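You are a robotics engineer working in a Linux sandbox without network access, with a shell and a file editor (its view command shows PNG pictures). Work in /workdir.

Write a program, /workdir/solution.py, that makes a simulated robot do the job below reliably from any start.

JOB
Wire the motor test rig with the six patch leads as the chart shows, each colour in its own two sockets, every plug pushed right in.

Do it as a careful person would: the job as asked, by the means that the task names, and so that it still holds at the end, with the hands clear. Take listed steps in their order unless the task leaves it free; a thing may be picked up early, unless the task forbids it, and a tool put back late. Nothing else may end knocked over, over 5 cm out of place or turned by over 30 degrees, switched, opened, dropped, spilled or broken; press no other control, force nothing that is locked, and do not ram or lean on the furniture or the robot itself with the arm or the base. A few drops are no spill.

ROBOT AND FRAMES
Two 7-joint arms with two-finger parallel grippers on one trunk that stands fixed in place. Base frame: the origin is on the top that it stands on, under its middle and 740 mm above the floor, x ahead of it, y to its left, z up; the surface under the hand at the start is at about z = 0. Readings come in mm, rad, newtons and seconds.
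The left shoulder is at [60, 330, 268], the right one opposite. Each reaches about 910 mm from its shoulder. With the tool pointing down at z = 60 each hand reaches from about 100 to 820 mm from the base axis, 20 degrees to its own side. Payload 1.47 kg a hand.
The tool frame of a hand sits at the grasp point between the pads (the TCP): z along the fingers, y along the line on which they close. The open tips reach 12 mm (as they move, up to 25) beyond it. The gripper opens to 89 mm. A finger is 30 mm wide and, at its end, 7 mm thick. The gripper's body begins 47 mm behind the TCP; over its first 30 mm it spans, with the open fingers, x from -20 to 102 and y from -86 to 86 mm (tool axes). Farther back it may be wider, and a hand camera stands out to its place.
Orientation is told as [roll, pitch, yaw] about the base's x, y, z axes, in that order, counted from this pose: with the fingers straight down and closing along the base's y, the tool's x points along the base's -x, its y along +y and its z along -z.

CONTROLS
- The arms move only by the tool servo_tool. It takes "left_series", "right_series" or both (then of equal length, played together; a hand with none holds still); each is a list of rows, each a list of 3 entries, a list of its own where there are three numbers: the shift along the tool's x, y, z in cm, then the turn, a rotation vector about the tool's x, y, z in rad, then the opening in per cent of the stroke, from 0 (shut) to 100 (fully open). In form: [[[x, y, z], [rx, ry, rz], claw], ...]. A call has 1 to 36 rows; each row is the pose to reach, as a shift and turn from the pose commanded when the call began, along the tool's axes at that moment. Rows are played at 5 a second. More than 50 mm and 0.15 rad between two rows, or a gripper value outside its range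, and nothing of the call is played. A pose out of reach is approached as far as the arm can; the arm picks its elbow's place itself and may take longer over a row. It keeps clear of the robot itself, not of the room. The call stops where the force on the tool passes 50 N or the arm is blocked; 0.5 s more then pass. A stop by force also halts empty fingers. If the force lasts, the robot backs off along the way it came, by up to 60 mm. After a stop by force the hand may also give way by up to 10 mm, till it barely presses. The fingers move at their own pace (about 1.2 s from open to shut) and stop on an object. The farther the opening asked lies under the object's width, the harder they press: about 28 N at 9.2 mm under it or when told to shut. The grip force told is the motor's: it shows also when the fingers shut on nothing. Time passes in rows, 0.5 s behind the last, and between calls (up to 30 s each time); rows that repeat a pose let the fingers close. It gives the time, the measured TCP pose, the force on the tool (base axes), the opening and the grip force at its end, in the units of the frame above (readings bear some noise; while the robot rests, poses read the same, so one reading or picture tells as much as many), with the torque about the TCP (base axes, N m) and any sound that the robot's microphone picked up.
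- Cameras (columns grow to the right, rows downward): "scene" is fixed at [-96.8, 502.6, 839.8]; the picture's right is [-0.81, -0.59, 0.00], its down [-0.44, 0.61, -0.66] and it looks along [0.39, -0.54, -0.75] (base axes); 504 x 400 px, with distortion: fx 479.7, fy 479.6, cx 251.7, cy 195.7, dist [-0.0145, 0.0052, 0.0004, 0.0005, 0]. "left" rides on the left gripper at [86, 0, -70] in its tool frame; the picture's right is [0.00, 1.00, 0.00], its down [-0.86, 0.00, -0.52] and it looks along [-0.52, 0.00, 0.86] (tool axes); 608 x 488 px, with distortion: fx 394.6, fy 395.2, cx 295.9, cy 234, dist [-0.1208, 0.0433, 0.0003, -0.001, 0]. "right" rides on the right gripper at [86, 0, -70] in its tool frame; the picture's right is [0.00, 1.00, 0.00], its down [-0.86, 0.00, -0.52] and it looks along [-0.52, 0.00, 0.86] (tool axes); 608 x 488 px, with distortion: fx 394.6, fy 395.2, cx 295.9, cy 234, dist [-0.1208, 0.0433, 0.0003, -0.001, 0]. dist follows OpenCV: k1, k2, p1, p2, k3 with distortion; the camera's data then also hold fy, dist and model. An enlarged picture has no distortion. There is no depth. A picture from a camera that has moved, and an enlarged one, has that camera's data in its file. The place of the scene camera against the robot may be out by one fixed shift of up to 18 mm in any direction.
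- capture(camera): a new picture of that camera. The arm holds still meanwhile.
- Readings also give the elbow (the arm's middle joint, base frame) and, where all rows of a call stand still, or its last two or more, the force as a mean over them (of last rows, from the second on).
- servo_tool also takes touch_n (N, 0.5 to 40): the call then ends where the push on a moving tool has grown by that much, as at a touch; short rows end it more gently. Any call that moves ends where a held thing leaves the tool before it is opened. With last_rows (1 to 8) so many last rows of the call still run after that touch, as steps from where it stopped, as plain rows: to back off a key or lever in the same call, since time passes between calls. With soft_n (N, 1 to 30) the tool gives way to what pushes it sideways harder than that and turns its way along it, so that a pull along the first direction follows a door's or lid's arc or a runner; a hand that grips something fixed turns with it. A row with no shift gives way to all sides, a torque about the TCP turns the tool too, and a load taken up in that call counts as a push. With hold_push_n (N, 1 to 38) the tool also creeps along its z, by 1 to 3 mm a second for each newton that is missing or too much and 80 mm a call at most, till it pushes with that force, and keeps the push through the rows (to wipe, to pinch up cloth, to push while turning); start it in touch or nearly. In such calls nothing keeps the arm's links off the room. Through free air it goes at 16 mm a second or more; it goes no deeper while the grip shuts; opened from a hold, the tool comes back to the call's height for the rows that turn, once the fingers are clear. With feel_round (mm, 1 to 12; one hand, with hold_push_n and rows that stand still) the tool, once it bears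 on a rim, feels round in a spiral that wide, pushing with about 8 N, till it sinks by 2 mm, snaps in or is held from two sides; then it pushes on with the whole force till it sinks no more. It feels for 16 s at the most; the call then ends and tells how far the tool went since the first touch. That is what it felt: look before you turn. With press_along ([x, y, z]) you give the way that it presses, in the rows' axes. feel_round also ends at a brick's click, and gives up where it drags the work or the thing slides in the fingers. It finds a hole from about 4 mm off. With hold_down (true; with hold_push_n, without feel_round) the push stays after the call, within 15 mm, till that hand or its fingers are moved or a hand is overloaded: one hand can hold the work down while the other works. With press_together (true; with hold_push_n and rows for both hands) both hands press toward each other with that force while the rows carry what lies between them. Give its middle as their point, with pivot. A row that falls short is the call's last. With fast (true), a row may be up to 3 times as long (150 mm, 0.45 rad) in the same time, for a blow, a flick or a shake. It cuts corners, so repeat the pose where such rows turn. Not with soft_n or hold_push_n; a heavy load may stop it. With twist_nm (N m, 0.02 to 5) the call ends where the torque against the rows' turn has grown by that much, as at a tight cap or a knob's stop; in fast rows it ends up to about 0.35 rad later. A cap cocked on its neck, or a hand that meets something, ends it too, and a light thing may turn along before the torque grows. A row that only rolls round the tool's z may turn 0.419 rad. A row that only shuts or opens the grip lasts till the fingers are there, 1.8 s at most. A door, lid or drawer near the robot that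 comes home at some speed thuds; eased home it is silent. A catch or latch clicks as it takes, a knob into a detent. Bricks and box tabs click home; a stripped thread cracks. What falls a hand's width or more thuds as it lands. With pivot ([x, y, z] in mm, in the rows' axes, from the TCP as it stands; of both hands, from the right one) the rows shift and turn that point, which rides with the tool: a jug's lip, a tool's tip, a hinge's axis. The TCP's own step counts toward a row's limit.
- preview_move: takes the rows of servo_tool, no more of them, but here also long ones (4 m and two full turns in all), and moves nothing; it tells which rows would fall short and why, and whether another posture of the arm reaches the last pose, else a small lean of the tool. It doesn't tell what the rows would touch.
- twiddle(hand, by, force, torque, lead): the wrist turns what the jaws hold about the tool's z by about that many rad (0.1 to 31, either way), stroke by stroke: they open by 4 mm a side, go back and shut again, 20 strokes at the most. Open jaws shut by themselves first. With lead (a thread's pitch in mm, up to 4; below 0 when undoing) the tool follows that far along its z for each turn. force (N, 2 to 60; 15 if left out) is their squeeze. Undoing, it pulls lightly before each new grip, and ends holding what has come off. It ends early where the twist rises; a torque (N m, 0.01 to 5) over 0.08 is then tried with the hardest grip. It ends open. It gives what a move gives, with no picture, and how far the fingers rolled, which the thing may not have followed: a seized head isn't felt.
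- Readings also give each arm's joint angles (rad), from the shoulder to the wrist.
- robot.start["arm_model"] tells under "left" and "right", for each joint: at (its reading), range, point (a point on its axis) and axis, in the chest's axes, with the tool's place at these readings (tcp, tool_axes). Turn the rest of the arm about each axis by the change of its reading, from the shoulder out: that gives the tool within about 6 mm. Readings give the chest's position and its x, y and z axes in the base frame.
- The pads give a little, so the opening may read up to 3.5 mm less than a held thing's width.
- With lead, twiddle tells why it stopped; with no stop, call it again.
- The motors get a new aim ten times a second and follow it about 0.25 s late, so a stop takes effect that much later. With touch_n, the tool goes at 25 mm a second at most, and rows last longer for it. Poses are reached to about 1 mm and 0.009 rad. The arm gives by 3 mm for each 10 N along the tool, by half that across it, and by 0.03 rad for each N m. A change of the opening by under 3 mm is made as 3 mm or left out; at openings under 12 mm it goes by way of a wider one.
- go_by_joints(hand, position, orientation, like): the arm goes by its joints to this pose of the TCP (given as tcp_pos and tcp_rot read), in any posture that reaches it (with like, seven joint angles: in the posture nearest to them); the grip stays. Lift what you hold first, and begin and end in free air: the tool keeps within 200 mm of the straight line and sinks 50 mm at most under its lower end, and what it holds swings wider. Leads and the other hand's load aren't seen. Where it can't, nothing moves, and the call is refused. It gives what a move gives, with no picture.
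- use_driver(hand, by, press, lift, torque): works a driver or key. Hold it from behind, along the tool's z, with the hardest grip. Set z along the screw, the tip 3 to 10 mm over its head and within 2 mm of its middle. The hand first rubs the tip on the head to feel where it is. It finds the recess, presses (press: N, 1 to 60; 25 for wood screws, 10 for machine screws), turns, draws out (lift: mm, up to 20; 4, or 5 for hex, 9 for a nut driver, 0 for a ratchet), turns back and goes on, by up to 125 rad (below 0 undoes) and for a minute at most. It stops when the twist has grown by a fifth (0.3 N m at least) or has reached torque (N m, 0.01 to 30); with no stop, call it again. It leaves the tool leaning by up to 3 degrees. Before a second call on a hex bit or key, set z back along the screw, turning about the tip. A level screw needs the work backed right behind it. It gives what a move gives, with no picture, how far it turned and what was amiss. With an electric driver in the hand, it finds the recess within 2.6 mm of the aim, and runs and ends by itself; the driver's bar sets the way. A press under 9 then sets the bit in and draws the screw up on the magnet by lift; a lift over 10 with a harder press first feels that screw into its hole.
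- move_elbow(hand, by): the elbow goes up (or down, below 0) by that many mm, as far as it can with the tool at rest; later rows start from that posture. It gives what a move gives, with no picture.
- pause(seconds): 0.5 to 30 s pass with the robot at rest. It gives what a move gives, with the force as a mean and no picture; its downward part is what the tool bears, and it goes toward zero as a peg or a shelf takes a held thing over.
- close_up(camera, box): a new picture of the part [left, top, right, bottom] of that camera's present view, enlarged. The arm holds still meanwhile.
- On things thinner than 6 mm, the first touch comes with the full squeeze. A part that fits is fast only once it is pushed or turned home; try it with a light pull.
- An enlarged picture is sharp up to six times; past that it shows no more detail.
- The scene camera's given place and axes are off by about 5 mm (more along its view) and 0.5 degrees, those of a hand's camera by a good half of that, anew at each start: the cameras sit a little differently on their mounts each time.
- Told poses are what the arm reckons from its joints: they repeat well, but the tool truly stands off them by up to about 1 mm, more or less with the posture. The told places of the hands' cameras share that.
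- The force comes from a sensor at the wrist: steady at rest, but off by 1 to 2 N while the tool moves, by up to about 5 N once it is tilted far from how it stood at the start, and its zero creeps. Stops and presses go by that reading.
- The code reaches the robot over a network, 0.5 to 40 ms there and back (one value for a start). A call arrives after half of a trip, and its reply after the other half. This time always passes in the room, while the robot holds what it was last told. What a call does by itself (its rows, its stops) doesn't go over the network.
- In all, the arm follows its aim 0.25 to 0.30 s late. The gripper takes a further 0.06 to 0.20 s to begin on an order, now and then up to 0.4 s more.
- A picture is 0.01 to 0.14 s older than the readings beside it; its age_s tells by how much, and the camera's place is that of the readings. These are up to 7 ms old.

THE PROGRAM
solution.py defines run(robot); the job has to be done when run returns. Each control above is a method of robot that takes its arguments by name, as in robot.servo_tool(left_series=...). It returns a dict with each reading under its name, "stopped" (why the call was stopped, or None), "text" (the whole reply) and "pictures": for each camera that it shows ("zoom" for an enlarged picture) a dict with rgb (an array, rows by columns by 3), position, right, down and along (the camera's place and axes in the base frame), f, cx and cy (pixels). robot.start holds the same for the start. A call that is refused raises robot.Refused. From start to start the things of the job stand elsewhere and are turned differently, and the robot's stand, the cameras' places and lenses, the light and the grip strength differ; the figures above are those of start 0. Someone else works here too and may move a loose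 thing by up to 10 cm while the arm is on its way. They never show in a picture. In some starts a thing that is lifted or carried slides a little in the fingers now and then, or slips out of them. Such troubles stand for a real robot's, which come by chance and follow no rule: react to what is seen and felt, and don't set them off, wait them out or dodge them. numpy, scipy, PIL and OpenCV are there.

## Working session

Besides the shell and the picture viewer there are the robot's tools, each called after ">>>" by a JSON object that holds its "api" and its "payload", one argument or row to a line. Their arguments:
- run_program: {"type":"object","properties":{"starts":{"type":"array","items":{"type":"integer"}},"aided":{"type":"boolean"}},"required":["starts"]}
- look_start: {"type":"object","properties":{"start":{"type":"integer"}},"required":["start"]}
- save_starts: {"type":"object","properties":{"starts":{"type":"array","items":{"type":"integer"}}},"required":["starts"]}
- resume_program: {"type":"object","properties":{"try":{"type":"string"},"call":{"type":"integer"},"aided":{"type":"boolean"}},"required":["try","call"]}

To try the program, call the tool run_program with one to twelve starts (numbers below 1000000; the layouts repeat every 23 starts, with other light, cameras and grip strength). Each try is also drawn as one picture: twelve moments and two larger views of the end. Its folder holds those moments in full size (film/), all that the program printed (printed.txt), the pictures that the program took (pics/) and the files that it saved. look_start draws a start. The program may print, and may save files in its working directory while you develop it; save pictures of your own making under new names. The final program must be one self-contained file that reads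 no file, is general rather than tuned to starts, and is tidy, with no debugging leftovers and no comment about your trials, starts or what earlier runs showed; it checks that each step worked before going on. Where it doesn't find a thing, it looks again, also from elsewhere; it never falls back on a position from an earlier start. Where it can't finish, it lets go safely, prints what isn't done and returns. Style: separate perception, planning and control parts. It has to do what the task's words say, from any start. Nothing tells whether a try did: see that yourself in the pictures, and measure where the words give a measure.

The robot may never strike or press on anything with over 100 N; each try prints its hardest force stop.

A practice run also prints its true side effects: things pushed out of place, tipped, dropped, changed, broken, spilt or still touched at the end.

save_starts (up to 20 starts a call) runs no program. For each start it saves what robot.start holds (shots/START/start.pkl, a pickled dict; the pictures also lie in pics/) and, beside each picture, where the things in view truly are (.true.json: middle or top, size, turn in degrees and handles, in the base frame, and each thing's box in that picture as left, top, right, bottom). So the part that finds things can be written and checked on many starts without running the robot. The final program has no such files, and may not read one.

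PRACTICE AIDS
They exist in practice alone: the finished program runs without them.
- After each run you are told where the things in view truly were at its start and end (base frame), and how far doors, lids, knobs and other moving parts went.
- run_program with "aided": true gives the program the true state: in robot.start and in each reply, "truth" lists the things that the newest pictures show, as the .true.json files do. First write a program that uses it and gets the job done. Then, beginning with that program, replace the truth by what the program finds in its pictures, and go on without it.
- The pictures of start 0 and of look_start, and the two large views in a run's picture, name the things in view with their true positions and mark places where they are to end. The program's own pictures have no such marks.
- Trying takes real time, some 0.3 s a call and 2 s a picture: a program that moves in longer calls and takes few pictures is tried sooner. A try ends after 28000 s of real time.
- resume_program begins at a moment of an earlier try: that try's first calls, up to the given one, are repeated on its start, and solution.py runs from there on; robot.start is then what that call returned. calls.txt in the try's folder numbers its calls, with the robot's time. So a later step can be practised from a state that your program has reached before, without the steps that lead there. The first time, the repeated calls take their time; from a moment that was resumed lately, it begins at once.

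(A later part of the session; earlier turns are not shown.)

```bash
cd /workdir; cat src/d_plug.py src/e_leads.py src/e_tangle.py
```

```text
# ======================================================================
# Perception: the pose of a plug, from its outline
# ======================================================================
# A plug's frame sits where the boot meets the axis: x along the boot, z along the pin.

BODY_RADIUS, BODY_TOP, BODY_FOOT = 6.0, -15.0, 9.0
BODY_MIDDLE = (BODY_TOP + BODY_FOOT) / 2
PIN_RADIUS, PIN_TIP = 1.85, 25.0
BOOT_END = 16.0
CABLE_RADIUS = 1.6
BODY, BOOT, PIN, DOT = range(4)


class Plug:
    def __init__(self, origin, frame, score=0.0, evidence=0.0, slides=None):
        self.origin, self.frame, self.score, self.evidence = np.asarray(origin, float), frame, score, evidence
        self.slides = slides
        self.boot, self.pin = frame[:, 0], frame[:, 2]
        self.tip = self.origin + PIN_TIP * self.pin
        self.boot_end = self.origin + BOOT_END * self.boot
        self.top = self.origin + BODY_TOP * self.pin
        self.middle = self.origin + BODY_MIDDLE * self.pin
        self.tilt = float(np.arccos(np.clip(-self.pin[2], -1, 1)))

    def moved(self, shift):
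        return Plug(self.origin + shift, self.frame, self.score, self.evidence, self.slides)

    def seen_from(self, pose):
        """The plug in the axes of the tool at a pose."""
        frame = frames_of(pose)
        return Plug((self.origin - pose[:3]) @ frame, frame.T @ self.frame, self.score)

    def carried_to(self, pose):
        """A plug that is given in the tool's axes, with the tool at a pose."""
        return Plug(carried(pose, self.origin[None])[0], frames_of(pose) @ self.frame, self.score)

    def skin(self):
        """Points on the rims of the body and at the pin's tip."""
        rim = BODY_RADIUS * level(np.arange(24) * np.pi / 12)
        points = np.vstack([rim + (BODY_TOP + 0.7) * UP, rim + (BODY_FOOT - 0.7) * UP, rim / 4 + (PIN_TIP - 1) * UP])
        return points @ self.frame.T + self.origin


def _passes_cylinder(points, rays, axis, radius, low, high):
    """Whether the lines through the points cut a finite cylinder round a frame axis."""
    across = [i for i in range(3) if i != axis]
    p, d = points[..., across], rays[..., across]
    dd = (d * d).sum(-1) + 1e-9
    middle = -(p * d).sum(-1) / dd
    room = middle ** 2 - ((p * p).sum(-1) - radius ** 2) / dd
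    centre = points[..., axis] + middle * rays[..., axis]
    reach = np.sqrt(np.maximum(room, 0)) * np.abs(rays[..., axis])
    return (room > 0) & (centre + reach > low) & (centre - reach < high)


def plug_outline(eyes, step):
    """Outline points, their outward normals, lengths and parts, for camera places in the plug's frame."""
    eyes = eyes[:, None, :]
    pieces = []

    def sides(part, axis, low, high, radii):
        along = np.linspace(low, high, max(2, int((high - low) / step) + 1))
        direction = np.eye(3)[axis]
        spine = along[:, None] * direction
        normal = np.cross(direction, unit(spine - eyes))
        length = np.linalg.norm(normal, axis=-1) * (high - low) / len(along)
        radius = np.linspace(*radii, len(along))[:, None]
        for sign in (1, -1):
            pieces.append((spine + sign * radius * unit(normal), sign * unit(normal), length, part))

    def rim(part, z, outward, radius, bevel, whole):
        angles = np.linspace(0, 2 * np.pi, max(8, int(2 * np.pi * radius / step)), endpoint=False)
        radial = np.stack([np.cos(angles), np.sin(angles), 0 * angles], -1)
        spine = (radius - bevel) * radial + (z - outward * bevel) * UP
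        sight = unit(spine - eyes)
        normal = np.cross(np.cross(UP, radial), sight)
        length = np.linalg.norm(normal, axis=-1) * 2 * np.pi * radius / len(angles)
        normal = unit(normal) * np.sign((normal * (radial + 1e-3 * outward * UP)).sum(-1))[..., None]
        facing = sight[..., 2] * outward < -0.25
        shown = facing if whole else normal[..., 2] * outward > 0
        pieces.append((spine + 0.85 * bevel * normal, normal, length * shown, part))

    sides(BODY, 2, BODY_TOP + 1.5, BODY_FOOT - 1.5, (BODY_RADIUS, BODY_RADIUS))
    rim(BODY, BODY_TOP, -1, BODY_RADIUS, 1.0, False)
    rim(BODY, BODY_FOOT, 1, BODY_RADIUS, 1.0, False)
    sides(BOOT, 0, 7.0, BOOT_END - 0.5, (3.1, 2.35))
    sides(PIN, 2, BODY_FOOT + 1.0, PIN_TIP - 2.5, (PIN_RADIUS, PIN_RADIUS))
    rim(PIN, PIN_TIP, 1, 1.6, 1.0, False)
    rim(DOT, BODY_TOP, -1, 2.0, 0.0, True)

    points, normals, lengths = (np.concatenate([p[i] for p in pieces], 1) for i in range(3))
    parts = np.concatenate([np.full(p[0].shape[1], p[3]) for p in pieces])
    rays = unit(points - eyes)
    on_body = _passes_cylinder(points, rays, 2, BODY_RADIUS, BODY_TOP, BODY_FOOT)
    on_boot = _passes_cylinder(points, rays, 0, 3.2, 4.0, BOOT_END)
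    hidden = np.select([parts == BODY, parts == BOOT, parts == PIN],
                       [on_boot, on_body, on_body & (rays[..., 2] > 0)], False)
    return points, normals, lengths * ~hidden, parts


def edge_channels(rgb):
    """Log brightness and two log colour ratios: steps in them don't depend on the light."""
    log = np.log(rgb.astype(np.float32) + 12.0)
    r, g, b = log[..., 0], log[..., 1], log[..., 2]
    return np.dstack([(r + g + b) / 3, 2.0 * (r - g), 1.5 * ((r + g) / 2 - b)])


class PlugFitter:
    """Lays the plug's outline over one or more views; `possible` tells for each where the plug's colour may be."""

    DIRECTIONS = 8
    INSIDE = np.vstack([grid([-2.5, 2.5], [-2.5, 2.5], [-11, -3, 5]), grid([9, 12, 15], [0], [0])])

    def __init__(self, views, possible, near):
        self.views, self.possible = views, possible
        self.scales = [v.px_per_mm(near) for v in views]
        self.channels = [cv2.GaussianBlur(edge_channels(v.rgb), (0, 0), max(0.7, 0.08 * s))
                         for v, s in zip(views, self.scales)]
        self._edge_maps = {}

    def edge_map(self, i, slack):
        """Edge strength for each direction, spread over `slack` mm, and the map's scale."""
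        if (i, slack) not in self._edge_maps:
            shrink = min(1.0, 4.0 / self.scales[i])
            small = cv2.resize(self.channels[i], None, fx=shrink, fy=shrink, interpolation=cv2.INTER_AREA)
            du, dv = cv2.Scharr(small, -1, 1, 0) / 16, cv2.Scharr(small, -1, 0, 1) / 16
            uu, vv, uv = (du * du).sum(-1), (dv * dv).sum(-1), (du * dv).sum(-1)
            angle = 0.5 * np.arctan2(2 * uv, uu - vv)
            strength = np.sqrt(uu + vv)
            strength = strength ** 2 / (strength ** 2 + 0.12 ** 2)
            radius = slack * self.scales[i] * shrink
            disc = cv2.getStructuringElement(cv2.MORPH_ELLIPSE, (2 * int(radius * 0.7) + 1,) * 2)
            maps = [cv2.GaussianBlur(cv2.dilate((strength * np.cos(angle - a) ** 12).astype(np.float32), disc),
                                     (0, 0), 0.5 * radius)
                    for a in np.arange(self.DIRECTIONS) * np.pi / self.DIRECTIONS]
            self._edge_maps[i, slack] = np.array(maps), shrink
        return self._edge_maps[i, slack]

    def outline(self, view, origins, frames, step):
        eyes = np.einsum("nji,nj->ni", frames, view.position - origins)
        points, normals, lengths, parts = plug_outline(eyes, step)
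        points = points @ frames.transpose(0, 2, 1) + origins[:, None]
        uv = view.project(points)
        outward = view.project(points + 0.1 * normals @ frames.transpose(0, 2, 1)) - uv
        return points, uv, unit(outward), lengths, parts

    def colour_share(self, origins, frames):
        """How much of the body and boot has the plug's colour, for many poses."""
        points = self.INSIDE @ frames.transpose(0, 2, 1) + origins[:, None]
        return np.mean([sample(image, view.project(points)).mean(1) for view, image in zip(self.views, self.possible)], 0)

    def rough_scores(self, origins, frames, slack):
        """Mean edge strength along the outline for many poses."""
        total = np.zeros(len(origins))
        for i, view in enumerate(self.views):
            maps, shrink = self.edge_map(i, slack)
            for a in range(0, len(origins), 2000):
                _, uv, normal, lengths, _ = self.outline(view, origins[a:a + 2000], frames[a:a + 2000], 3.5)
                k = np.round(np.arctan2(normal[..., 1], normal[..., 0]) * self.DIRECTIONS / np.pi).astype(int)
                u = np.clip((uv[..., 0] + 0.5) * shrink, 0, maps.shape[2] - 1).astype(int)
                v = np.clip((uv[..., 1] + 0.5) * shrink, 0, maps.shape[1] - 1).astype(int)
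                found = maps[k % self.DIRECTIONS, v, u] * view.contains(uv)
                total[a:a + 2000] += (found * lengths).sum(1) / (lengths.sum(1) + 20)
        return total / len(self.views)

    def nearest_edges(self, i, uv, normal, reach):
        """For each outline point, the offset in mm of the best edge across it, and its strength."""
        offsets = np.linspace(-reach, reach, 25)
        scale = self.scales[i]
        places = uv[:, None] + offsets[:, None] * scale * normal[:, None]
        half = max(1.0, 0.15 * scale) * normal[:, None]
        step = np.linalg.norm(sample(self.channels[i], places + half) - sample(self.channels[i], places - half), axis=-1)
        merit = np.sqrt(step) * (1 - 0.35 * (offsets / reach) ** 2)
        merit[:, 1:-1] *= (step[:, 1:-1] >= step[:, :-2]) & (step[:, 1:-1] >= step[:, 2:])
        best = merit[:, 1:-1].argmax(1) + 1
        rows = np.arange(len(uv))
        strength = step[rows, best] * (merit[rows, best] > 0)
        return offsets[best], strength ** 2 / (strength ** 2 + 0.07 ** 2)

    def refine(self, origin, frame, prior=None):
        """Gauss-Newton steps toward the edges; each view may slide a little. `prior` maps a pose to extra residuals."""
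        count = len(self.views)
        slides = np.zeros((count, 2))
        for reach in (2.5, 2.5, 2.0, 2.0, 1.6, 1.6, 1.2, 0.9, 0.7, 0.5, 0.5):
            rows, gaps = [0.8 * np.eye(6 + 2 * count)[6:]], [-0.8 * slides.ravel()]
            for i, view in enumerate(self.views):
                points, uv, normal, lengths = (a[0] for a in self.outline(view, origin[None], frame[None], 1.0)[:4])
                offset, strength = self.nearest_edges(i, uv + slides[i] * self.scales[i], normal, reach)
                root = np.sqrt(lengths * strength * view.contains(uv, 2) / (1 + (offset / (0.45 * reach)) ** 2))
                shift = np.stack([((view.project(points + 0.1 * e) - uv) * normal).sum(-1) for e in np.eye(3)], -1)
                shift /= 0.1 * self.scales[i]
                rates = [shift, np.cross(points - origin, shift) / 15, np.kron(np.eye(count)[i], normal)]
                rows.append(np.hstack(rates) * root[:, None])
                gaps.append(offset * root)
            if prior is not None:
                now = prior(origin, frame)
                moved = [prior(origin + e[:3], turn(e[3:6] / 15) @ frame) for e in 0.1 * np.eye(6 + 2 * count)]
                rows.append((np.array(moved) - now).T / 0.1)
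                gaps.append(-now)
            jacobian, gap = np.vstack(rows), np.concatenate(gaps)
            change = np.linalg.solve(jacobian.T @ jacobian + 0.03 * np.eye(6 + 2 * count), jacobian.T @ gap)
            origin, frame = origin + change[:3], turn(change[3:6] / 15) @ frame
            slides += change[6:].reshape(-1, 2)
        return self.judged(origin[None], frame[None], slides)[0]

    def judged(self, origins, frames, slides):
        """Plugs with the share of their outline that lies on edges as score, and with all that speaks for them."""
        matched, whole, boot = np.zeros((3, len(origins)))
        for i, view in enumerate(self.views):
            _, uv, normal, lengths, parts = self.outline(view, origins, frames, 1.0)
            uv += slides[i] * self.scales[i]
            tolerance = max(0.35, 1.0 / self.scales[i])
            offset, strength = self.nearest_edges(i, uv.reshape(-1, 2), normal.reshape(-1, 2), 3 * tolerance)
            good = (strength * np.exp(-0.5 * (offset / tolerance) ** 2)).reshape(lengths.shape) * view.contains(uv, 2)
            matched += (good * lengths).sum(1)
            whole += lengths.sum(1)
            inward = sample(self.possible[i], uv - 0.9 * self.scales[i] * normal)
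            boot += ((inward - 0.6) * lengths * (parts == BOOT)).sum(1)
        matched *= 0.4 + 0.6 * self.colour_share(origins, frames)
        evidence = (matched - 0.42 * whole + boot - 1.5 * (slides ** 2).sum()) / len(self.views)
        return [Plug(*values, slides) for values in zip(origins, frames, matched / (whole + 10 * len(slides)), evidence)]

    def best_twin(self, plug, prior=None):
        """The best of the poses that share the plug's body: spun about its axis, or end over end."""
        spins = plug.frame @ turn(np.arange(24)[:, None] * np.pi / 12 * UP)
        for frames in (spins, spins * [1, -1, -1]):
            twins = self.judged(plug.middle - BODY_MIDDLE * frames[:, :, 2], frames, plug.slides)
            twin = max(twins, key=lambda p: p.evidence)
            plug = max(plug, self.refine(twin.origin, twin.frame, prior), key=lambda p: p.evidence)
        return plug

    def best_of(self, origins, frames, slack, tries, prior=None):
        """Refines the best few, mutually different, of many poses and returns the winner."""
        shares = self.colour_share(origins, frames)
        kept = np.argsort(-shares)[:3000]
        origins, frames = origins[kept], frames[kept]
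        scores = self.rough_scores(origins, frames, slack) * (0.4 + 0.6 * shares[kept])
        marks = np.hstack([origins + PIN_TIP * frames[:, :, 2], origins + BOOT_END * frames[:, :, 0]])
        plugs = []
        for _ in range(tries):
            k = scores.argmax()
            plugs.append(self.refine(origins[k], frames[k], prior=prior))
            scores[np.linalg.norm(marks - marks[k], axis=1) < 7.0] = -1
        return max(plugs, key=lambda p: p.evidence)



# ======================================================================
# Perception: finding the leads
# ======================================================================

COLOURS = ("red", "black", "white", "yellow", "blue", "green")
SURE_SCORE = 0.55
LAMP_COLOUR = np.array([1.07, 1.0, 0.9], np.float32)


def disc(radius):
    return cv2.getStructuringElement(cv2.MORPH_ELLIPSE, (2 * max(1, int(round(radius))) + 1,) * 2)


def log_colours(rgb):
    return np.log(np.asarray(rgb, np.float32) / LAMP_COLOUR + 8.0)


def hue_likeness(log):
    """How much each pixel looks like each of the four coloured leads."""
    redness, blueness = log[..., 0] - log[..., 1], log[..., 2] - log[..., 1]
    return {"red": sigmoid((redness - 0.62) / 0.07),
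            "yellow": (sigmoid((-blueness - 0.74) / 0.06) * sigmoid((0.3 - np.abs(redness - 0.18)) / 0.04)
                       * sigmoid((log[..., 0] - 4.2) / 0.1)),
            "blue": sigmoid((blueness - 0.46) / 0.035),
            "green": sigmoid((-redness - blueness - 0.5) / 0.08) * sigmoid((-redness - 0.2) / 0.05)}


def lead_maps(view, px_per_mm):
    """For each colour, where a lead of it stands out from its ground, and where one could be at all."""
    log = log_colours(cv2.GaussianBlur(view.rgb, (0, 0), 0.8))
    salient = hue_likeness(log)
    plain = 1 - np.max(list(salient.values()), 0)
    shrink = min(1.0, 1.5 / px_per_mm)

    def ground(image, operation):
        small = cv2.resize(image, None, fx=shrink, fy=shrink, interpolation=cv2.INTER_AREA)
        return cv2.resize(cv2.morphologyEx(small, operation, disc(11 * px_per_mm * shrink)), image.shape[::-1])

    least, most = log.min(-1), log.max(-1)
    bright = np.percentile(most, 90)
    possible = {**salient, "black": plain * sigmoid((bright - 0.65 - most) / 0.1),
                "white": plain * sigmoid((least - bright + 0.95) / 0.1) * sigmoid((0.42 - (most - least)) / 0.04)}
    salient["black"] = possible["black"] * sigmoid((ground(most, cv2.MORPH_CLOSE) - most - 0.45) / 0.08)
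    salient["white"] = possible["white"] * sigmoid((least - ground(least, cv2.MORPH_OPEN) - 0.17) / 0.04)
    return salient, possible


def cast(view, uv, rig, lift=0.0):
    """Where pixels' rays meet the table or what stands on it, all raised by `lift`; and whether that is an upright face."""
    rays = view.rays(uv)
    eye, local = rig.to_local(view.position), rays @ rig.axes
    local = np.where(np.abs(local) < 1e-6, 1e-6, local)
    depth = np.where(local[..., 2] < 0, (lift - eye[2]) / local[..., 2], 1e4)
    upright = np.zeros(depth.shape, bool)
    for x0, x1, y0, y1, top in SURFACES:
        a, b = (np.array([x0, y0, -1.0]) - eye) / local, (np.array([x1, y1, top + lift]) - eye) / local
        entries = np.minimum(a, b)
        entry = entries.max(-1)
        hit = (entry < np.maximum(a, b).min(-1)) & (entry > 0) & (entry < depth)
        depth, upright = np.where(hit, entry, depth), np.where(hit, entries[..., 2] < entry, upright)
    return view.position + depth[..., None] * rays, upright


def blobs(view, salient, px_per_mm, most):
    """Pixel places of the strongest spots of about a plug's size."""
    shrink = 1.0 / px_per_mm
    small = cv2.resize(salient, None, fx=shrink, fy=shrink, interpolation=cv2.INTER_AREA)
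    inside, around = (cv2.filter2D(small, -1, ring_kernel(*radii, 1.0)) for radii in ((-1, 5.5), (19, 25)))
    thick = cv2.GaussianBlur(np.clip(inside - 0.55, 0, None), (0, 0), 3.5) * np.clip(1 - 2.0 * around, 0, 1)
    rows, columns = np.nonzero((thick == cv2.dilate(thick, disc(7))) & (thick > 0.035))
    order = np.argsort(-thick[rows, columns])[:most]
    return (np.c_[columns, rows][order] + 0.5) / shrink - 0.5


def plug_frames():
    """Frames spread over all the ways that a plug can lie."""
    frames = []
    for tilt in np.radians([0, 22, 45, 62, 77, 90, 108, 130, 155, 180]):
        for azimuth in np.linspace(0, 2 * np.pi, max(1, int(round(22 * np.sin(tilt)))), endpoint=False):
            pin, side = np.sin(tilt) * level(azimuth) - np.cos(tilt) * UP, level(azimuth + np.pi / 2)
            boots = turn(np.arange(14)[:, None] * np.pi / 7 * pin) @ side
            frames += [np.c_[boot, np.cross(pin, boot), pin] for boot in boots]
    return np.array(frames)


PLUG_FRAMES = plug_frames()


def fit_plug(views, possible, middles, tries):
    """The best fitting plug whose body's middle is near one of the places given."""
    fitter = PlugFitter(views, possible, middles[0])
    frames = np.tile(PLUG_FRAMES, (len(middles), 1, 1))
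    origins = np.repeat(middles, len(PLUG_FRAMES), 0) - BODY_MIDDLE * frames[:, :, 2]
    return fitter.best_twin(fitter.best_twin(fitter.best_of(origins, frames, 1.8, tries)))


def find_plugs(view, room, colours):
    """The plugs that one view shows, roughly placed."""
    rig = room.rig
    scale = view.px_per_mm(cast(view, view.size / 2, rig)[0])
    salient, possible = lead_maps(view, scale)
    coarse = grid(np.arange(0, view.size[1], 4), np.arange(0, view.size[0], 4))[:, ::-1] + 1.5
    upright = cast(view, coarse, rig)[1].reshape(-(-view.size[1] // 4), -1).astype(np.float32)
    salient["black"] = salient["black"] * (1 - cv2.resize(upright, tuple(view.size)))
    plugs = []
    for colour in colours:
        for uv in blobs(view, salient[colour], scale, 8):
            middle = cast(view, uv, rig, BODY_RADIUS)[0]
            if view.contains(uv, 8 * scale) and room.is_open_ground(view.position, middle):
                near = middle + lifted(grid([0, -3, 3], [0, -3, 3]), 0)
                plug = fit_plug([view], [possible[colour]], near, 6)
                plug = plug.moved(view.position + (plug.origin - view.position)
                                  * (middle - view.position)[2] / (plug.middle - view.position)[2] - plug.origin)
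                in_socket = np.linalg.norm((rig.to_base(SOCKET_POINTS) - middle)[:, :2], axis=1).min() < 16
                if colour == "black" and (rig.height(middle) == BOARD_Z or in_socket and abs(plug.pin[2]) > 0.8):
                    plug.score -= 0.2
                plugs.append((colour, plug))
    return plugs


def triangulate(views, salient, near):
    """The middle of the spot of a lead's colour near a place, as two or more views show it."""
    offsets = grid(np.arange(-14, 15, 2), np.arange(-14, 15, 2), np.arange(-24, 37, 2))
    points = near + offsets[near[2] + offsets[:, 2] > 3]
    merit = np.exp(-0.5 * (((points - near) / [25, 25, 45]) ** 2).sum(1))
    for view, image in zip(views, salient):
        scale = view.px_per_mm(near)
        shrink = min(1.0, 2.0 / scale)
        small = cv2.resize(image, None, fx=shrink, fy=shrink, interpolation=cv2.INTER_AREA)
        merit *= sample(cv2.GaussianBlur(small, (0, 0), 5.5 * scale * shrink), view.project(points) * shrink) + 0.05
    return points[merit.argmax()]


def settled(plug, rig):
    """The plug set down on the surface, if it was measured to lie about on it."""
    skin = plug.skin()
    gap = (skin[:, 2] - rig.height(skin, -1.5)).min()
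    return plug.moved(-gap * UP) if -3.0 < gap < 1.3 else plug


def near_pose(plug, shift, spin):
    """A prior for the fitter that keeps a plug within about `shift` mm and `spin` rad of a pose."""
    return lambda origin, frame: np.r_[(origin - plug.origin) / shift, turn_between(plug.frame, frame) / spin]


def fit_held_plug(view, colour, pose, held):
    """The plug between the fingers, in the tool's axes; `held` is how it should sit there."""
    expected, tool = held.carried_to(pose), frames_of(pose)
    fitter = PlugFitter([view], [lead_maps(view, view.px_per_mm(expected.origin))[1][colour]], expected.origin)
    changes = grid(np.arange(-6, 7, 1.5), np.arange(-6, 7, 3), np.radians(np.arange(-32, 33, 8)), np.radians([-20, 0, 20]))
    frames = turn(changes[:, 2:3] * tool[:, 1]) @ expected.frame @ turn(changes[:, 3:] * UP)
    pivots = expected.origin - 9 * expected.pin + changes[:, :1] * np.cross(tool[:, 1], expected.pin) + changes[:, 1:2] * expected.pin
    loosely = near_pose(expected, 6.0, 0.5)

    def between_the_pads(origin, frame):
        return np.r_[1.5 * (origin - pose[:3]) @ tool[:, 1], 60 * frame[:, 2] @ tool[:, 1], loosely(origin, frame)]

    plugs = [fitter.refine(expected.origin, expected.frame, between_the_pads),
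             fitter.best_of(pivots + 9 * frames[:, :, 2], frames, 1.0, 8, between_the_pads)]
    return max(plugs, key=lambda p: p.evidence - np.linalg.norm(loosely(p.origin, p.frame))).seen_from(pose)


def sight_socket(view, socket):
    """A socket's place as the view shows it, and how plainly its whole ring is seen."""
    scale, reach = 4.0, 16.0
    rgb, _ = plan_view(view, socket[:2] - reach, socket[:2] + reach, PANEL_Z, scale)
    likeness = ring_likeness(rgb, scale)[48:81, 48:81]
    peak = ndimage.center_of_mass(np.maximum(likeness - likeness.max() + 0.1, 0))
    return lifted(socket[:2] + (np.array(peak) - 16) / scale, PANEL_Z), float(likeness.max())

# ======================================================================
# Perception: what lies round a plug, and which lead lies on which
# ======================================================================

def cable_maps(view, px_per_mm):
    """For each colour, where a lead surely is: shadows and sunlit bench are left out."""
    salient = lead_maps(view, px_per_mm)[0]
    log = log_colours(cv2.GaussianBlur(view.rgb, (0, 0), 0.8))
    most, least = log.max(-1), log.min(-1)
    dark = sigmoid((np.percentile(most, 70) - 0.85 - most) / 0.08) * sigmoid((0.34 - (most - least)) / 0.03)
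    black = cv2.morphologyEx(salient["black"] * dark, cv2.MORPH_CLOSE, disc(1.0 * px_per_mm))
    return {**salient, "black": black, "white": salient["white"] * sigmoid((0.28 - (most - least)) / 0.02)}


def behind_plug(eye, points, plug, margin):
    """Whether each point's line of sight meets the plug, and whether it does so before the point."""
    local, eye = (points - plug.origin) @ plug.frame, (eye - plug.origin) @ plug.frame
    rays = unit(local - eye)
    meets = (_passes_cylinder(local, rays, 2, BODY_RADIUS + margin, BODY_TOP - margin, BODY_FOOT + margin)
             | _passes_cylinder(local, rays, 2, PIN_RADIUS + margin, BODY_FOOT, PIN_TIP + margin)
             | _passes_cylinder(local, rays, 0, 3.0 + margin, 0.0, BOOT_END))
    return meets, meets & (((local - BODY_MIDDLE * UP) * rays).sum(-1) > 0)


class Clutter:
    """The leads round a place as a map of heights, from two or more views; a plug that is named is left out."""

    CELL, REACH = 1.25, 45.0

    def __init__(self, views, rig, place, colour, plug=None):
        self.low = place[:2] - self.REACH
        ticks = np.arange(0, 2 * self.REACH, self.CELL)
        columns = self.low + grid(ticks, ticks)
        ground = rig.height(columns)
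        levels = np.arange(max(ground.min(), place[2] - 45) + CABLE_RADIUS, place[2] + 32, 1.5)
        points = lifted(np.repeat(columns[:, None], len(levels), 1), levels)
        filled = {c: levels > ground[:, None] + 1.0 for c in COLOURS}
        for i, view in enumerate(views):
            scale = view.px_per_mm(place)
            uv = view.project(points) + (scale * plug.slides[i] if plug else 0)
            meets, hidden = behind_plug(view.position, points, plug, 1.0) if plug else np.zeros(2, bool)
            for c, image in cable_maps(view, scale).items():
                image = cv2.dilate(cv2.erode(image, disc(0.7 * scale)), disc((1.3 if i else 0.7) * scale))
                there = (sample(image, uv) > 0.5) & view.contains(uv) & ~(meets if c in (colour, "white", "black") else hidden)
                filled[c] &= there | (hidden & (i > 0))
        self.points = {c: points[filled[c]] for c in COLOURS}
        if plug:
            filled[colour] &= np.linalg.norm(points - plug.boot_end - 2 * plug.boot, axis=-1) > 8
        self.tops = (np.any(list(filled.values()), 0) * levels).max(1).reshape(len(ticks), -1).astype(np.float32)

    def heights(self, points, margin):
        """The height of the highest lead within `margin` of each point; zero where there is none."""
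        tops = np.pad(cv2.dilate(self.tops, disc(margin / self.CELL)) if margin else self.tops, 1)
        cells = np.clip(np.round((points[..., :2] - self.low) / self.CELL).astype(int) + 1, 0, len(tops) - 1)
        return tops[cells[..., 0], cells[..., 1]]


def crossings(view, px_per_mm, colours):
    """The pairs (upper, lower) of colours where one lead cuts across another in the view."""
    shrink = 2.0 / px_per_mm
    masks = {c: cv2.resize(image, None, fx=shrink, fy=shrink, interpolation=cv2.INTER_AREA) > 0.5
             for c, image in cable_maps(view, px_per_mm).items() if c in colours}
    masks = {c: ndimage.binary_opening(mask, disc(1)) for c, mask in masks.items()}
    pairs = set()
    for lower, mask in masks.items():
        bridged = np.zeros(mask.shape, bool)
        for way in level(np.arange(12) * np.pi / 12)[:, :2]:
            for gap in (6, 10, 16):
                steps = [np.round(sign * (gap + more) * way).astype(int) for sign in (1, -1) for more in (0, 4, 8)]
                bridged |= np.all([np.roll(mask, step, (0, 1)) for step in steps], 0)
        pairs |= {(upper, lower) for upper in masks if upper != lower and (bridged & masks[upper]).sum() > 12}
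    return pairs
```

```bash
cd /workdir; cat src/i_grasp.py src/j_carry.py
```

```text
# ======================================================================
# Planning: how to take hold of a plug or a cable
# ======================================================================
# A plug is held by the upper half of its body, with the fingers slanting by up to 62 degrees to the pin.
# So one that lies flat can be picked up and then stood in a socket without a change of grip.

OPENING, FINGER_END, PAD_INSET = 18.0, 24.8, 1.0
HAND_POINTS = hand_points(OPENING)
PLUG_SPHERES = np.array([(0, 0, z, BODY_RADIUS) for z in (-13, -8, -3, 2, 7)] + [(0, 0, z, 2) for z in (12, 18, 24)])
BOOT_SPHERES = np.array([(7, 0, 0, 3.1), (10, 0, 0, 2.85), (13, 0, 0, 2.6), (16, 0, 0, 2.35)])


def finger_gaps(points, radii, inner, opening):
    """How far spheres, in the tool's axes, are from the room that the fingers sweep between two openings."""
    x, y, z = np.abs(points[..., 0]), np.abs(points[..., 1]), points[..., 2]
    gaps = [corner_distance(x - x1, np.maximum(inner / 2 - y, y - y1), z - z1) for _, x1, _, y1, _, z1 in hand_boxes(opening)[:2]]
    return (np.minimum(*gaps) - radii).min(-1)


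def furniture_costs(room, poses):
    """The cost of the hand's nearness to the furniture; the fingertips may come down on a surface."""
    points = carried(poses, HAND_POINTS)
    tips = HAND_POINTS[:, 2] > 15
    beside = room.furniture_distance(points[:, tips] + 3 * UP).min(1) - 2.2
    rest = np.minimum(room.furniture_distance(points[:, ~tips]), room.stand_distance(points[:, ~tips]) - 8).min(1)
    return np.where((beside > 0) & (rest > 3.5), np.clip(1 - rest / 12, 0, 1) ** 2, np.inf)


def plug_costs(poses, others):
    """The cost of the hand's coming down on or near other plugs."""
    if not others:
        return np.zeros(len(poses))
    points = carried(poses, HAND_POINTS)
    places = np.vstack([[p.top + 3 * p.pin, p.origin + 5 * p.pin, p.tip - 6 * p.pin - 3 * UP] for p in others])
    across, nearest = cKDTree(places[:, :2]).query(points[..., :2])
    gaps = np.hypot(across, np.maximum(points[..., 2] - places[nearest, 2], 0)).min(1) - BODY_RADIUS
    return 4.0 * np.clip(1 - gaps / 7, 0, 1.5) ** 2


def clutter_costs(clutter, rig, poses, inner, opening):
    """The cost of leads under the fingers, or between them and what they are to close on."""
    ys = np.arange(inner, opening / 2 + FINGER_THICKNESS + 0.6, 1.7)
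    faces = np.vstack([grid(np.linspace(-15, 15, 16), ys, [FINGER_END]), grid([-15, 15], ys, FINGER_END - np.arange(2, 16, 2)),
                       grid(np.linspace(-8, 8, 7), opening / 2 + np.array([10, 13]), [FINGER_END - 9])])
    faces = np.vstack([faces, faces * [1, -1, 1]])
    points = carried(poses, faces)
    telling = (points[..., 2] < rig.height(points) + 4.5) | (np.abs(faces[:, 1]) < opening / 2)
    under, near = (np.clip((clutter.heights(points, margin) - points[..., 2]) / 2, 0, 1) for margin in (0, 2.5))
    return ((0.05 * under + 0.006 * near) * (1 + 3 * telling)).sum(1)


def rolled_down(plug):
    """A lying plug as it will be once a finger has come down on its slanting boot; and the angle that it rolls."""
    side = unit(np.cross(UP, plug.pin))
    side *= np.sign(side @ plug.boot)
    angle = heading(side @ plug.frame)
    if abs(plug.pin[2]) > 0.5 or plug.boot[2] < 0 or abs(angle) > np.radians(58):
        return plug, 0.0
    return Plug(plug.origin - 1.0 * abs(angle) * side, plug.frame @ turn(angle * UP), plug.score), abs(angle)


def plug_grasps(room, plug, clutter, others):
    """Poses of the tool for taking a plug such that it can be set in a socket, with their costs."""
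    level_spin = heading(np.cross(UP, plug.pin) @ plug.frame) if plug.tilt > 0.5 else 0.0
    spins = level_spin + np.radians(np.r_[0:360:15, -7, 7, 173, 187])
    slant, spin, depth, across = grid(np.radians([0, 20, 35, 45, 55, 62]), spins, [-5, -3.4, -1.5, 0.5, 3], [-4, 0, 2.5, 4.5, 7]).T
    y = level(spin) @ plug.frame.T
    u = np.cross(y, plug.pin)
    cos, sin = np.cos(slant)[:, None], np.sin(slant)[:, None]
    frames = np.stack([cos * u - sin * plug.pin, y, sin * u + cos * plug.pin], -1)
    tcps = plug.origin + depth[:, None] * plug.pin - across[:, None] * frames[:, :, 0] - FINGER_END * frames[:, :, 2]

    def in_tool(points):
        return (points - tcps[:, None]) @ frames

    def spheres(table):
        return table[:, :3] @ plug.frame.T + plug.origin

    axis = in_tool(plug.origin + np.arange(BODY_TOP + 1.125, BODY_FOOT - 1, 0.25)[:, None] * plug.pin)
    contact = 0.25 * ((np.abs(axis[..., 0]) < FINGER_HALF_WIDTH - 0.8) & (axis[..., 2] < FINGER_END - PAD_INSET)).sum(1)
    overhang = depth + (across + FINGER_HALF_WIDTH) * np.sin(slant) - BODY_FOOT
    boot_gap = finger_gaps(in_tool(spheres(BOOT_SPHERES)), BOOT_SPHERES[:, 3], 2 * BODY_RADIUS, OPENING)
    boot_way, body_way = (np.min([finger_gaps(in_tool(spheres(table) - rise * UP), table[:, 3], OPENING, OPENING)
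                                  for rise in range(3, 34, 5)], 0) for table in (BOOT_SPHERES, PLUG_SPHERES))
    good = ((contact > 6.5) & (overhang < 6.5) & (boot_gap > -1.3) & (boot_way > -0.5) & (body_way > 1.2)
            & (frames[:, 2, 2] < -0.45))
    costs = ((np.maximum(12 - contact, 0) / 3.5) ** 2 + 0.1 * np.maximum(overhang - 2, 0) ** 2
             + 0.15 * np.maximum(1.0 - boot_gap, 0) + 0.2 * np.maximum(3.0 - body_way, 0) + 0.3 * slant ** 2)[good]
    poses = pose_of(tcps[good], frames[good])
    if good.any():
        costs += furniture_costs(room, poses)
    poses, costs = poses[np.isfinite(costs)], costs[np.isfinite(costs)]
    if len(poses):
        costs += plug_costs(poses, others)
    if len(poses) and clutter:
        costs += clutter_costs(clutter, room.rig, poses, BODY_RADIUS + 1.5, OPENING)
    return varied_best(poses, costs)


def cable_pinches(room, clutter, colour, plug, others):
    """Points of the cable near a plug, the best first: (point, way from the plug along it, tool poses, their costs)."""
    points = clutter.points[colour]
    points = points[segment_distance(points, plug.top, plug.tip) > 17]
    places, ways, costs = [plug.boot_end + 2 * plug.boot], [plug.boot], [3.0 * (plug.score < SURE_SCORE)]
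    for point in points[np.unique(np.round(points[:, :2] / 5), axis=0, return_index=True)[1]]:
        near = points[np.linalg.norm((points - point)[:, :2], axis=1) < 7]
        if len(near) > 12:
            _, spreads, axes = np.linalg.svd((near - near.mean(0))[:, :2], full_matrices=False)
            places.append(near.mean(0))
            ways.append(lifted(axes[0], 0) * np.sign(axes[0] @ (near.mean(0) - plug.middle)[:2]))
            costs.append(0.5 + np.linalg.norm(places[-1] - plug.boot_end) / 25 + 3 * spreads[1] / spreads[0])
    options = []
    for place, way, cost in zip(places, ways, costs):
        turned, pitch, offset = grid([0, np.pi, 0.3, -0.3, np.pi + 0.3, np.pi - 0.3], [0, -0.35, 0.35], [-11, -5, 0, 5, 11]).T
        angles = np.c_[0 * pitch, pitch, heading(way) + turned]
        poses = np.array([pose_with(np.array([x, 0, FINGER_END]), place - 9 * UP, a) for x, a in zip(offset, angles)])
        tips = carried(poses, HAND_POINTS[HAND_POINTS[:, 2] > 15])
        poses = raised(poses, np.maximum((room.rig.height(tips, 1.0) - tips[..., 2]).max(1), 0))
        depth = FINGER_END - np.einsum("nj,nj->n", place - poses[:, :3], frames_of(poses)[:, :, 2])
        total = (cost + np.where(depth > 1.0, np.maximum(3 - depth, 0) / 4, np.inf) + 2 * pitch ** 2 + np.abs(np.sin(turned))
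                 + furniture_costs(room, poses) + plug_costs(poses, others + [plug])
                 + 0.5 * clutter_costs(clutter, room.rig, poses, OPENING / 2, OPENING))
        options.append((place, unit(lifted(way, 0)), *varied_best(poses, total, 6)))
    return sorted((option for option in options if len(option[3])), key=lambda option: option[3][0])


def varied_best(poses, costs, count=14):
    """The cheapest poses, leaving out those that are much like a cheaper one."""
    frames, kept = frames_of(poses) if len(poses) else [], []
    for k in np.argsort(costs):
        like = [j for j in kept if np.linalg.norm(frames[j] - frames[k]) < 0.15 + 0.05 * len(kept)
                and np.linalg.norm(poses[j, :3] - poses[k, :3]) < 20]
        if not like and np.isfinite(costs[k]) and len(kept) < count:
            kept.append(k)
    return poses[kept], costs[kept]

# ======================================================================
# Planning: where things are to go, and the way there
# ======================================================================

CABLE_LENGTH = 176.0
LEAD_LENGTH = CABLE_LENGTH + 2 * BOOT_END
CARRY_Z, ENTRY_RISE = 320.0, 130.0
YAWS = np.arange(24) * np.pi / 12


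def seated_plug(socket, boot):
    """A plug that is right home in a socket, with its boot at about this heading."""
    boot = level(boot)
    return Plug(socket + BODY_FOOT * UP, np.c_[boot, np.cross(-UP, boot), -UP])


def upright_angles(pin, yaws):
    """Roll, pitch and yaw of the tool that point a pin, given in the tool's axes, straight down."""
    x, y, z = TOOL_DOWN @ pin
    return np.stack(np.broadcast_arrays(np.arctan(y / z), np.arctan2(x, np.hypot(y, z)), yaws), -1)


def cable_course(a, b):
    """About where the cable lies between two seated plugs."""
    t = np.linspace(0, 1, 30)[:, None]
    reaches = np.arange(10, 200, 5.0)[:, None, None]
    curves = ((1 - t) ** 3 * a.boot_end + 3 * (1 - t) ** 2 * t * (a.boot_end + reaches * a.boot)
              + 3 * (1 - t) * t ** 2 * (b.boot_end + reaches * b.boot) + t ** 3 * b.boot_end)
    lengths = np.linalg.norm(np.diff(curves, axis=1), axis=-1).sum(1)
    return curves[np.abs(lengths - CABLE_LENGTH).argmin()]


def boot_costs(socket, partner_socket, partner, empty_sockets):
    """For each of YAWS as the boot's heading: how ill the cable would lie. `partner` is the other plug, if seated."""
    chord, costs = heading(partner_socket - socket), []
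    natural = np.interp(np.linalg.norm(partner_socket - socket), [105, 160], np.radians([75, 50]))
    for boot in YAWS:
        off = wrap(boot - chord)
        other = partner or seated_plug(partner_socket, chord + np.pi - off)
        course = cable_course(seated_plug(socket, boot), other)
        cost = 0.8 * (abs(off) - natural) ** 2 + 4.0 * max(abs(off) - 1.8, 0)
        cost += 0.8 * max(np.sin(off) * np.sin(heading(other.boot) - chord + np.pi), 0)
        for empty in empty_sockets:
            cost += 1.5 * np.exp(-(np.linalg.norm((course - empty)[:, :2], axis=1).min() / 25) ** 2)
        costs.append(cost)
    return np.array(costs)


def ground_spots(rig, near, nearest, farthest, step):
    """Places on the table and what stands on it, within a range of distances from a point."""
    spots = near[:2] + grid(*[np.arange(-farthest, farthest + 1, step)] * 2)
    distances = np.linalg.norm(spots - near[:2], axis=1)
    spots = spots[(distances >= nearest) & (distances <= farthest)]
    return lifted(spots, rig.height(spots))


def spot_costs(room, spots, obstacles, colour):
    """How ill each spot suits as an open, flat place where a plug will be easy to see and to take."""
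    def room_at(points):
        return np.minimum(room.furniture_distance(points), room.stand_distance(points))

    ways = level(np.arange(12) * np.pi / 6)
    around = spots[:, None] + np.vstack([radius * ways for radius in (12, 26, 40)])
    costs = 8.0 * (room.rig.height(around) != spots[:, 2:]).mean(1) + 20.0 * (room_at(spots + 45 * UP) < 44)
    for behind, height, radius in ((117, 27, 14), (60, 60, 55), (170, 230, 90)):
        costs += 2.0 * (room_at(spots[:, None] + behind * ways + height * UP) < radius).mean(1)
    if len(obstacles):
        costs += 5.0 * np.exp(-(cKDTree(obstacles[:, :2]).query(spots[:, :2])[0] / 40) ** 2)
    shoulders = np.min([np.linalg.norm((spots - arm.shoulder)[:, :2], axis=1) for arm in room.kinematics.values()], 0)
    costs += (np.maximum(250 - shoulders, 0) / 60) ** 2 + (np.maximum(130 - spots[:, 0], 0) / 30) ** 2
    return costs + 2.0 * ((colour == "white") & (spots[:, 2] == PANEL_Z))


def pin_heading_costs(room, hands, spot):
    """For each of YAWS as the pin's heading: how hard a plug that lies flat on the spot would be to take."""
    poses = pose_with(np.array([FINGER_HALF_WIDTH, 0, FINGER_END]), spot + 0.5 * UP - 12 * level(YAWS),
                      np.c_[0 * YAWS, np.full(len(YAWS), -0.65), YAWS])
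    reach = np.full(len(YAWS), 4.0)
    for hand in hands:
        joints, numbers = room.kinematics[hand].postures(poses, room.joints[hand])
        np.minimum.at(reach, numbers, 0.5 * tightness(room.arm_margin(hand, joints) - 10))
    costs = np.minimum(furniture_costs(room, poses) + reach, 4.0)
    return ndimage.gaussian_filter1d(costs, 1.5, mode="wrap")


class Line:
    """A way for the thing held. A corner is a place, the share of the hand's yaw that is done by then, and
    the hand's slant there: -1 as it took hold, 0 upright, 1 as it is to end."""

    def __init__(self, corners):
        corners = np.array([np.r_[corner] for corner in corners], float)
        steps, self.corners = [corners[0]], [0]
        for a, b in itertools.pairwise(corners):
            count = int(np.ceil(max(np.linalg.norm((b - a)[:3]) / 45, 14 * (b - a)[3], 4 * (b - a)[4], 1)))
            steps += list(np.linspace(a, b, count + 1)[1:])
            self.corners.append(len(steps) - 1)
        self.points, self.shares, self.slants = np.split(np.array(steps), [3, 4], 1)

    def routes(self, starts, end_angles):
        """The tool's poses along the line, from each pose at which it takes hold of the line's first point."""
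        held = np.einsum("nji,nj->ni", frames_of(starts), self.points[0] - starts[:, :3])
        first, last = starts[:, None, 3:], end_angles[:, None]
        angles = np.concatenate([np.maximum(-self.slants, 0) * first[..., :2] + np.maximum(self.slants, 0) * last[..., :2],
                                 first[..., 2:] + self.shares * (last - first)[..., 2:]], -1)
        poses = np.concatenate([np.broadcast_to(self.points, angles.shape), angles], -1)
        return shifted(poses, -np.einsum("nkij,nj->nki", frames_of(poses), held))


def peel_corners(place, far_end):
    """Corners that lift a lead off its ground by one place without dragging it; `far_end` is its other plug.

    A plug that stands in a hole of the rack is drawn out slantwise, in line with its boot and pin, lest it wedge."""
    if far_end is None:
        return [(place, 0, -1), (place + 28 * UP, 0, -1), (lifted(place, CARRY_Z), 0.2, 0)]
    span, standing = np.linalg.norm(place - far_end.origin), far_end.tilt < 0.3
    outward = unit(place - far_end.origin)
    pull = unit(unit(lifted(far_end.boot if standing else outward, 0)) + (1.55 if standing else 4.0) * UP)
    corners = [(place, 0, -1), (place + 28 * UP - outward * np.clip(span - 195, 0, 8), 0, -1)]
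    if span > 120:
        corners.append((far_end.origin + unit(outward + pull) * min(span, 185), 0, -0.5))
    return corners + [(far_end.origin + 175 * pull, 0.05, 0), (far_end.origin + 245 * pull, 0.15, 0),
                      (lifted(far_end.origin + 245 * pull, CARRY_Z), 0.3, 0)]


def socket_corners(socket):
    return [(socket + (PIN_TIP + 16) * UP, 1, 1), (socket + BODY_FOOT * UP, 1, 1)]


def first_plug_line(plug, far_end, landing, socket):
    """Lifts the whole lead, lays its far end on the landing spot, and ends with the plug in the socket."""
    return Line(peel_corners(plug.origin, far_end) + [
        (lifted(landing, CARRY_Z), 1, 0.3), (landing + 195 * UP, 1, 0.6),
        (lifted(landing + 0.25 * (socket - landing), landing[2] + 150), 1, 0.8), (socket + 70 * UP, 1, 1)]
        + socket_corners(socket))


def within_reach(point, partner, reach=172):
    """The nearest place to a point that the cable of a seated plug allows."""
    offset = point - partner.origin
    return partner.origin + offset * min(1.0, reach / np.linalg.norm(offset))


def second_plug_line(plug, partner, socket):
    """Keeps within the cable's reach of the seated partner, and ends with the plug in the socket."""
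    high = within_reach(lifted(plug.origin + 0.15 * (partner.origin - plug.origin), 135), partner)
    return Line([(plug.origin, 0, -1), (plug.origin + 25 * UP, 0, -1), (high, 0.1, -0.2),
                 (within_reach(lifted(socket, 135), partner), 1, 0.6)] + socket_corners(socket))


def relay_line(pinch, far_end, partner, spot, boot, pin):
    """Carries a lead by its cable and lays the plug on the spot, drawing it sideways so that it falls flat."""
    end = spot + 22 * boot + 4 * UP
    last = [(end + 50 * pin + 45 * UP, 1, 0), (end + 35 * pin + 22 * UP, 1, 0), (end - 10 * pin, 1, 0)]
    if partner:
        high = [within_reach(lifted(point, 135), partner, 150) for point in (pinch, last[0][0])]
        return Line([(pinch, 0, -1), (pinch + 25 * UP, 0, -1), (high[0], 0.1, 0), (high[1], 1, 0)] + last)
    far = end + 130 * boot
    return Line(peel_corners(pinch, far_end) + [(lifted(far, CARRY_Z), 1, 0), (far + 160 * UP, 1, 0)] + last)


def socket_ends(room, plug, poses, socket, heading_costs, others):
    """For each grasp and each of YAWS: the tool's angles with the plug in the socket, and their costs."""
    angles, costs = [], []
    for pose in poses:
        held = plug.seen_from(pose)
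        ends = pose_with(held.origin, socket + (BODY_FOOT + 1.0) * UP, upright_angles(held.pin, YAWS))
        ends = raised(ends, np.maximum(PANEL_Z - carried(ends, HAND_POINTS)[..., 2].min(1), 0) + 0.1)
        boots = np.interp(heading(frames_of(ends) @ held.boot), YAWS, heading_costs, period=2 * np.pi)
        angles.append(ends[:, 3:])
        costs.append(boots + furniture_costs(room, ends) + plug_costs(ends, others))
    return np.array(angles), np.array(costs)


class Carry:
    """A planned carry: the posture above the grasp, and the tool's poses from the grasp on."""

    def __init__(self, hand, cost, entry, route, line):
        self.hand, self.cost, self.entry, self.route, self.line = hand, cost, entry, route, line


def track(room, hand, joints, routes):
    """Follows routes from postures as the servo would: the last postures, and the least clearance on the way."""
    joints, margins = joints.copy(), np.full(len(joints), np.inf)
    for step in range(routes.shape[1]):
        alive = margins > 0
        if not alive.any():
            break
        joints[alive], error = room.kinematics[hand].approach(joints[alive], routes[alive, step], 3)
        margins[alive] = np.minimum(margins[alive], np.where(error < 0.01, room.arm_margin(hand, joints[alive]), -1))
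    return joints, margins


def plan_carry(room, hand, poses, costs, line, end_angles, end_costs, postures=None):
    """The best way for a hand to take hold at one of the poses and follow the line; None if there is none."""
    joints, numbers = postures or room.kinematics[hand].postures(poses, room.joints[hand])
    if len(joints) == 0:
        return None
    rises = np.linspace(0, ENTRY_RISE, 4)
    entries, margins = track(room, hand, joints, raised(poses[numbers, None], rises * np.ones((len(joints), 1))))
    start_costs = costs[numbers] + 0.1 * travel_cost(room.joints[hand], entries) + 0.25 * tightness(margins)
    posture, end, way = grid(range(len(joints)), range(end_costs.shape[1]), (0, 1)).astype(int).T
    starts, ends = poses[numbers[posture]], end_angles[numbers[posture], end].copy()
    spin = wrap(ends[:, 2] - starts[:, 5])
    spin -= way * 2 * np.pi * np.sign(spin)
    ends[:, 2] = starts[:, 5] + spin
    totals = start_costs[posture] + end_costs[numbers[posture], end] + 0.06 * spin ** 2
    order = np.argsort(totals)[:np.isfinite(totals).sum()]
    best = None
    for batch in np.array_split(order[:2400], np.arange(300, min(len(order), 2400), 300)):
        if len(batch) == 0 or (best and best.cost < totals[batch[0]] + 0.3):
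            break
        routes = line.routes(starts[batch], ends[batch])
        leaving = raised(routes[:, -1:], rises[1:] * np.ones((len(batch), 1)))
        margins = track(room, hand, joints[posture[batch]], np.concatenate([routes, leaving], 1))[1]
        trial = totals[batch] + 0.5 * tightness(margins - 5)
        for k in np.argsort(trial)[:20]:
            if trial[k] < (best.cost if best else np.inf) and hand_is_clear(room, routes[k, 1:-1]):
                best = Carry(hand, trial[k], entries[posture[batch[k]]], routes[k], line)
    return best


def hand_is_clear(room, route):
    points = carried(route, HAND_POINTS)
    return min(room.furniture_distance(points).min(), room.stand_distance(points).min() - 8) > 5
```

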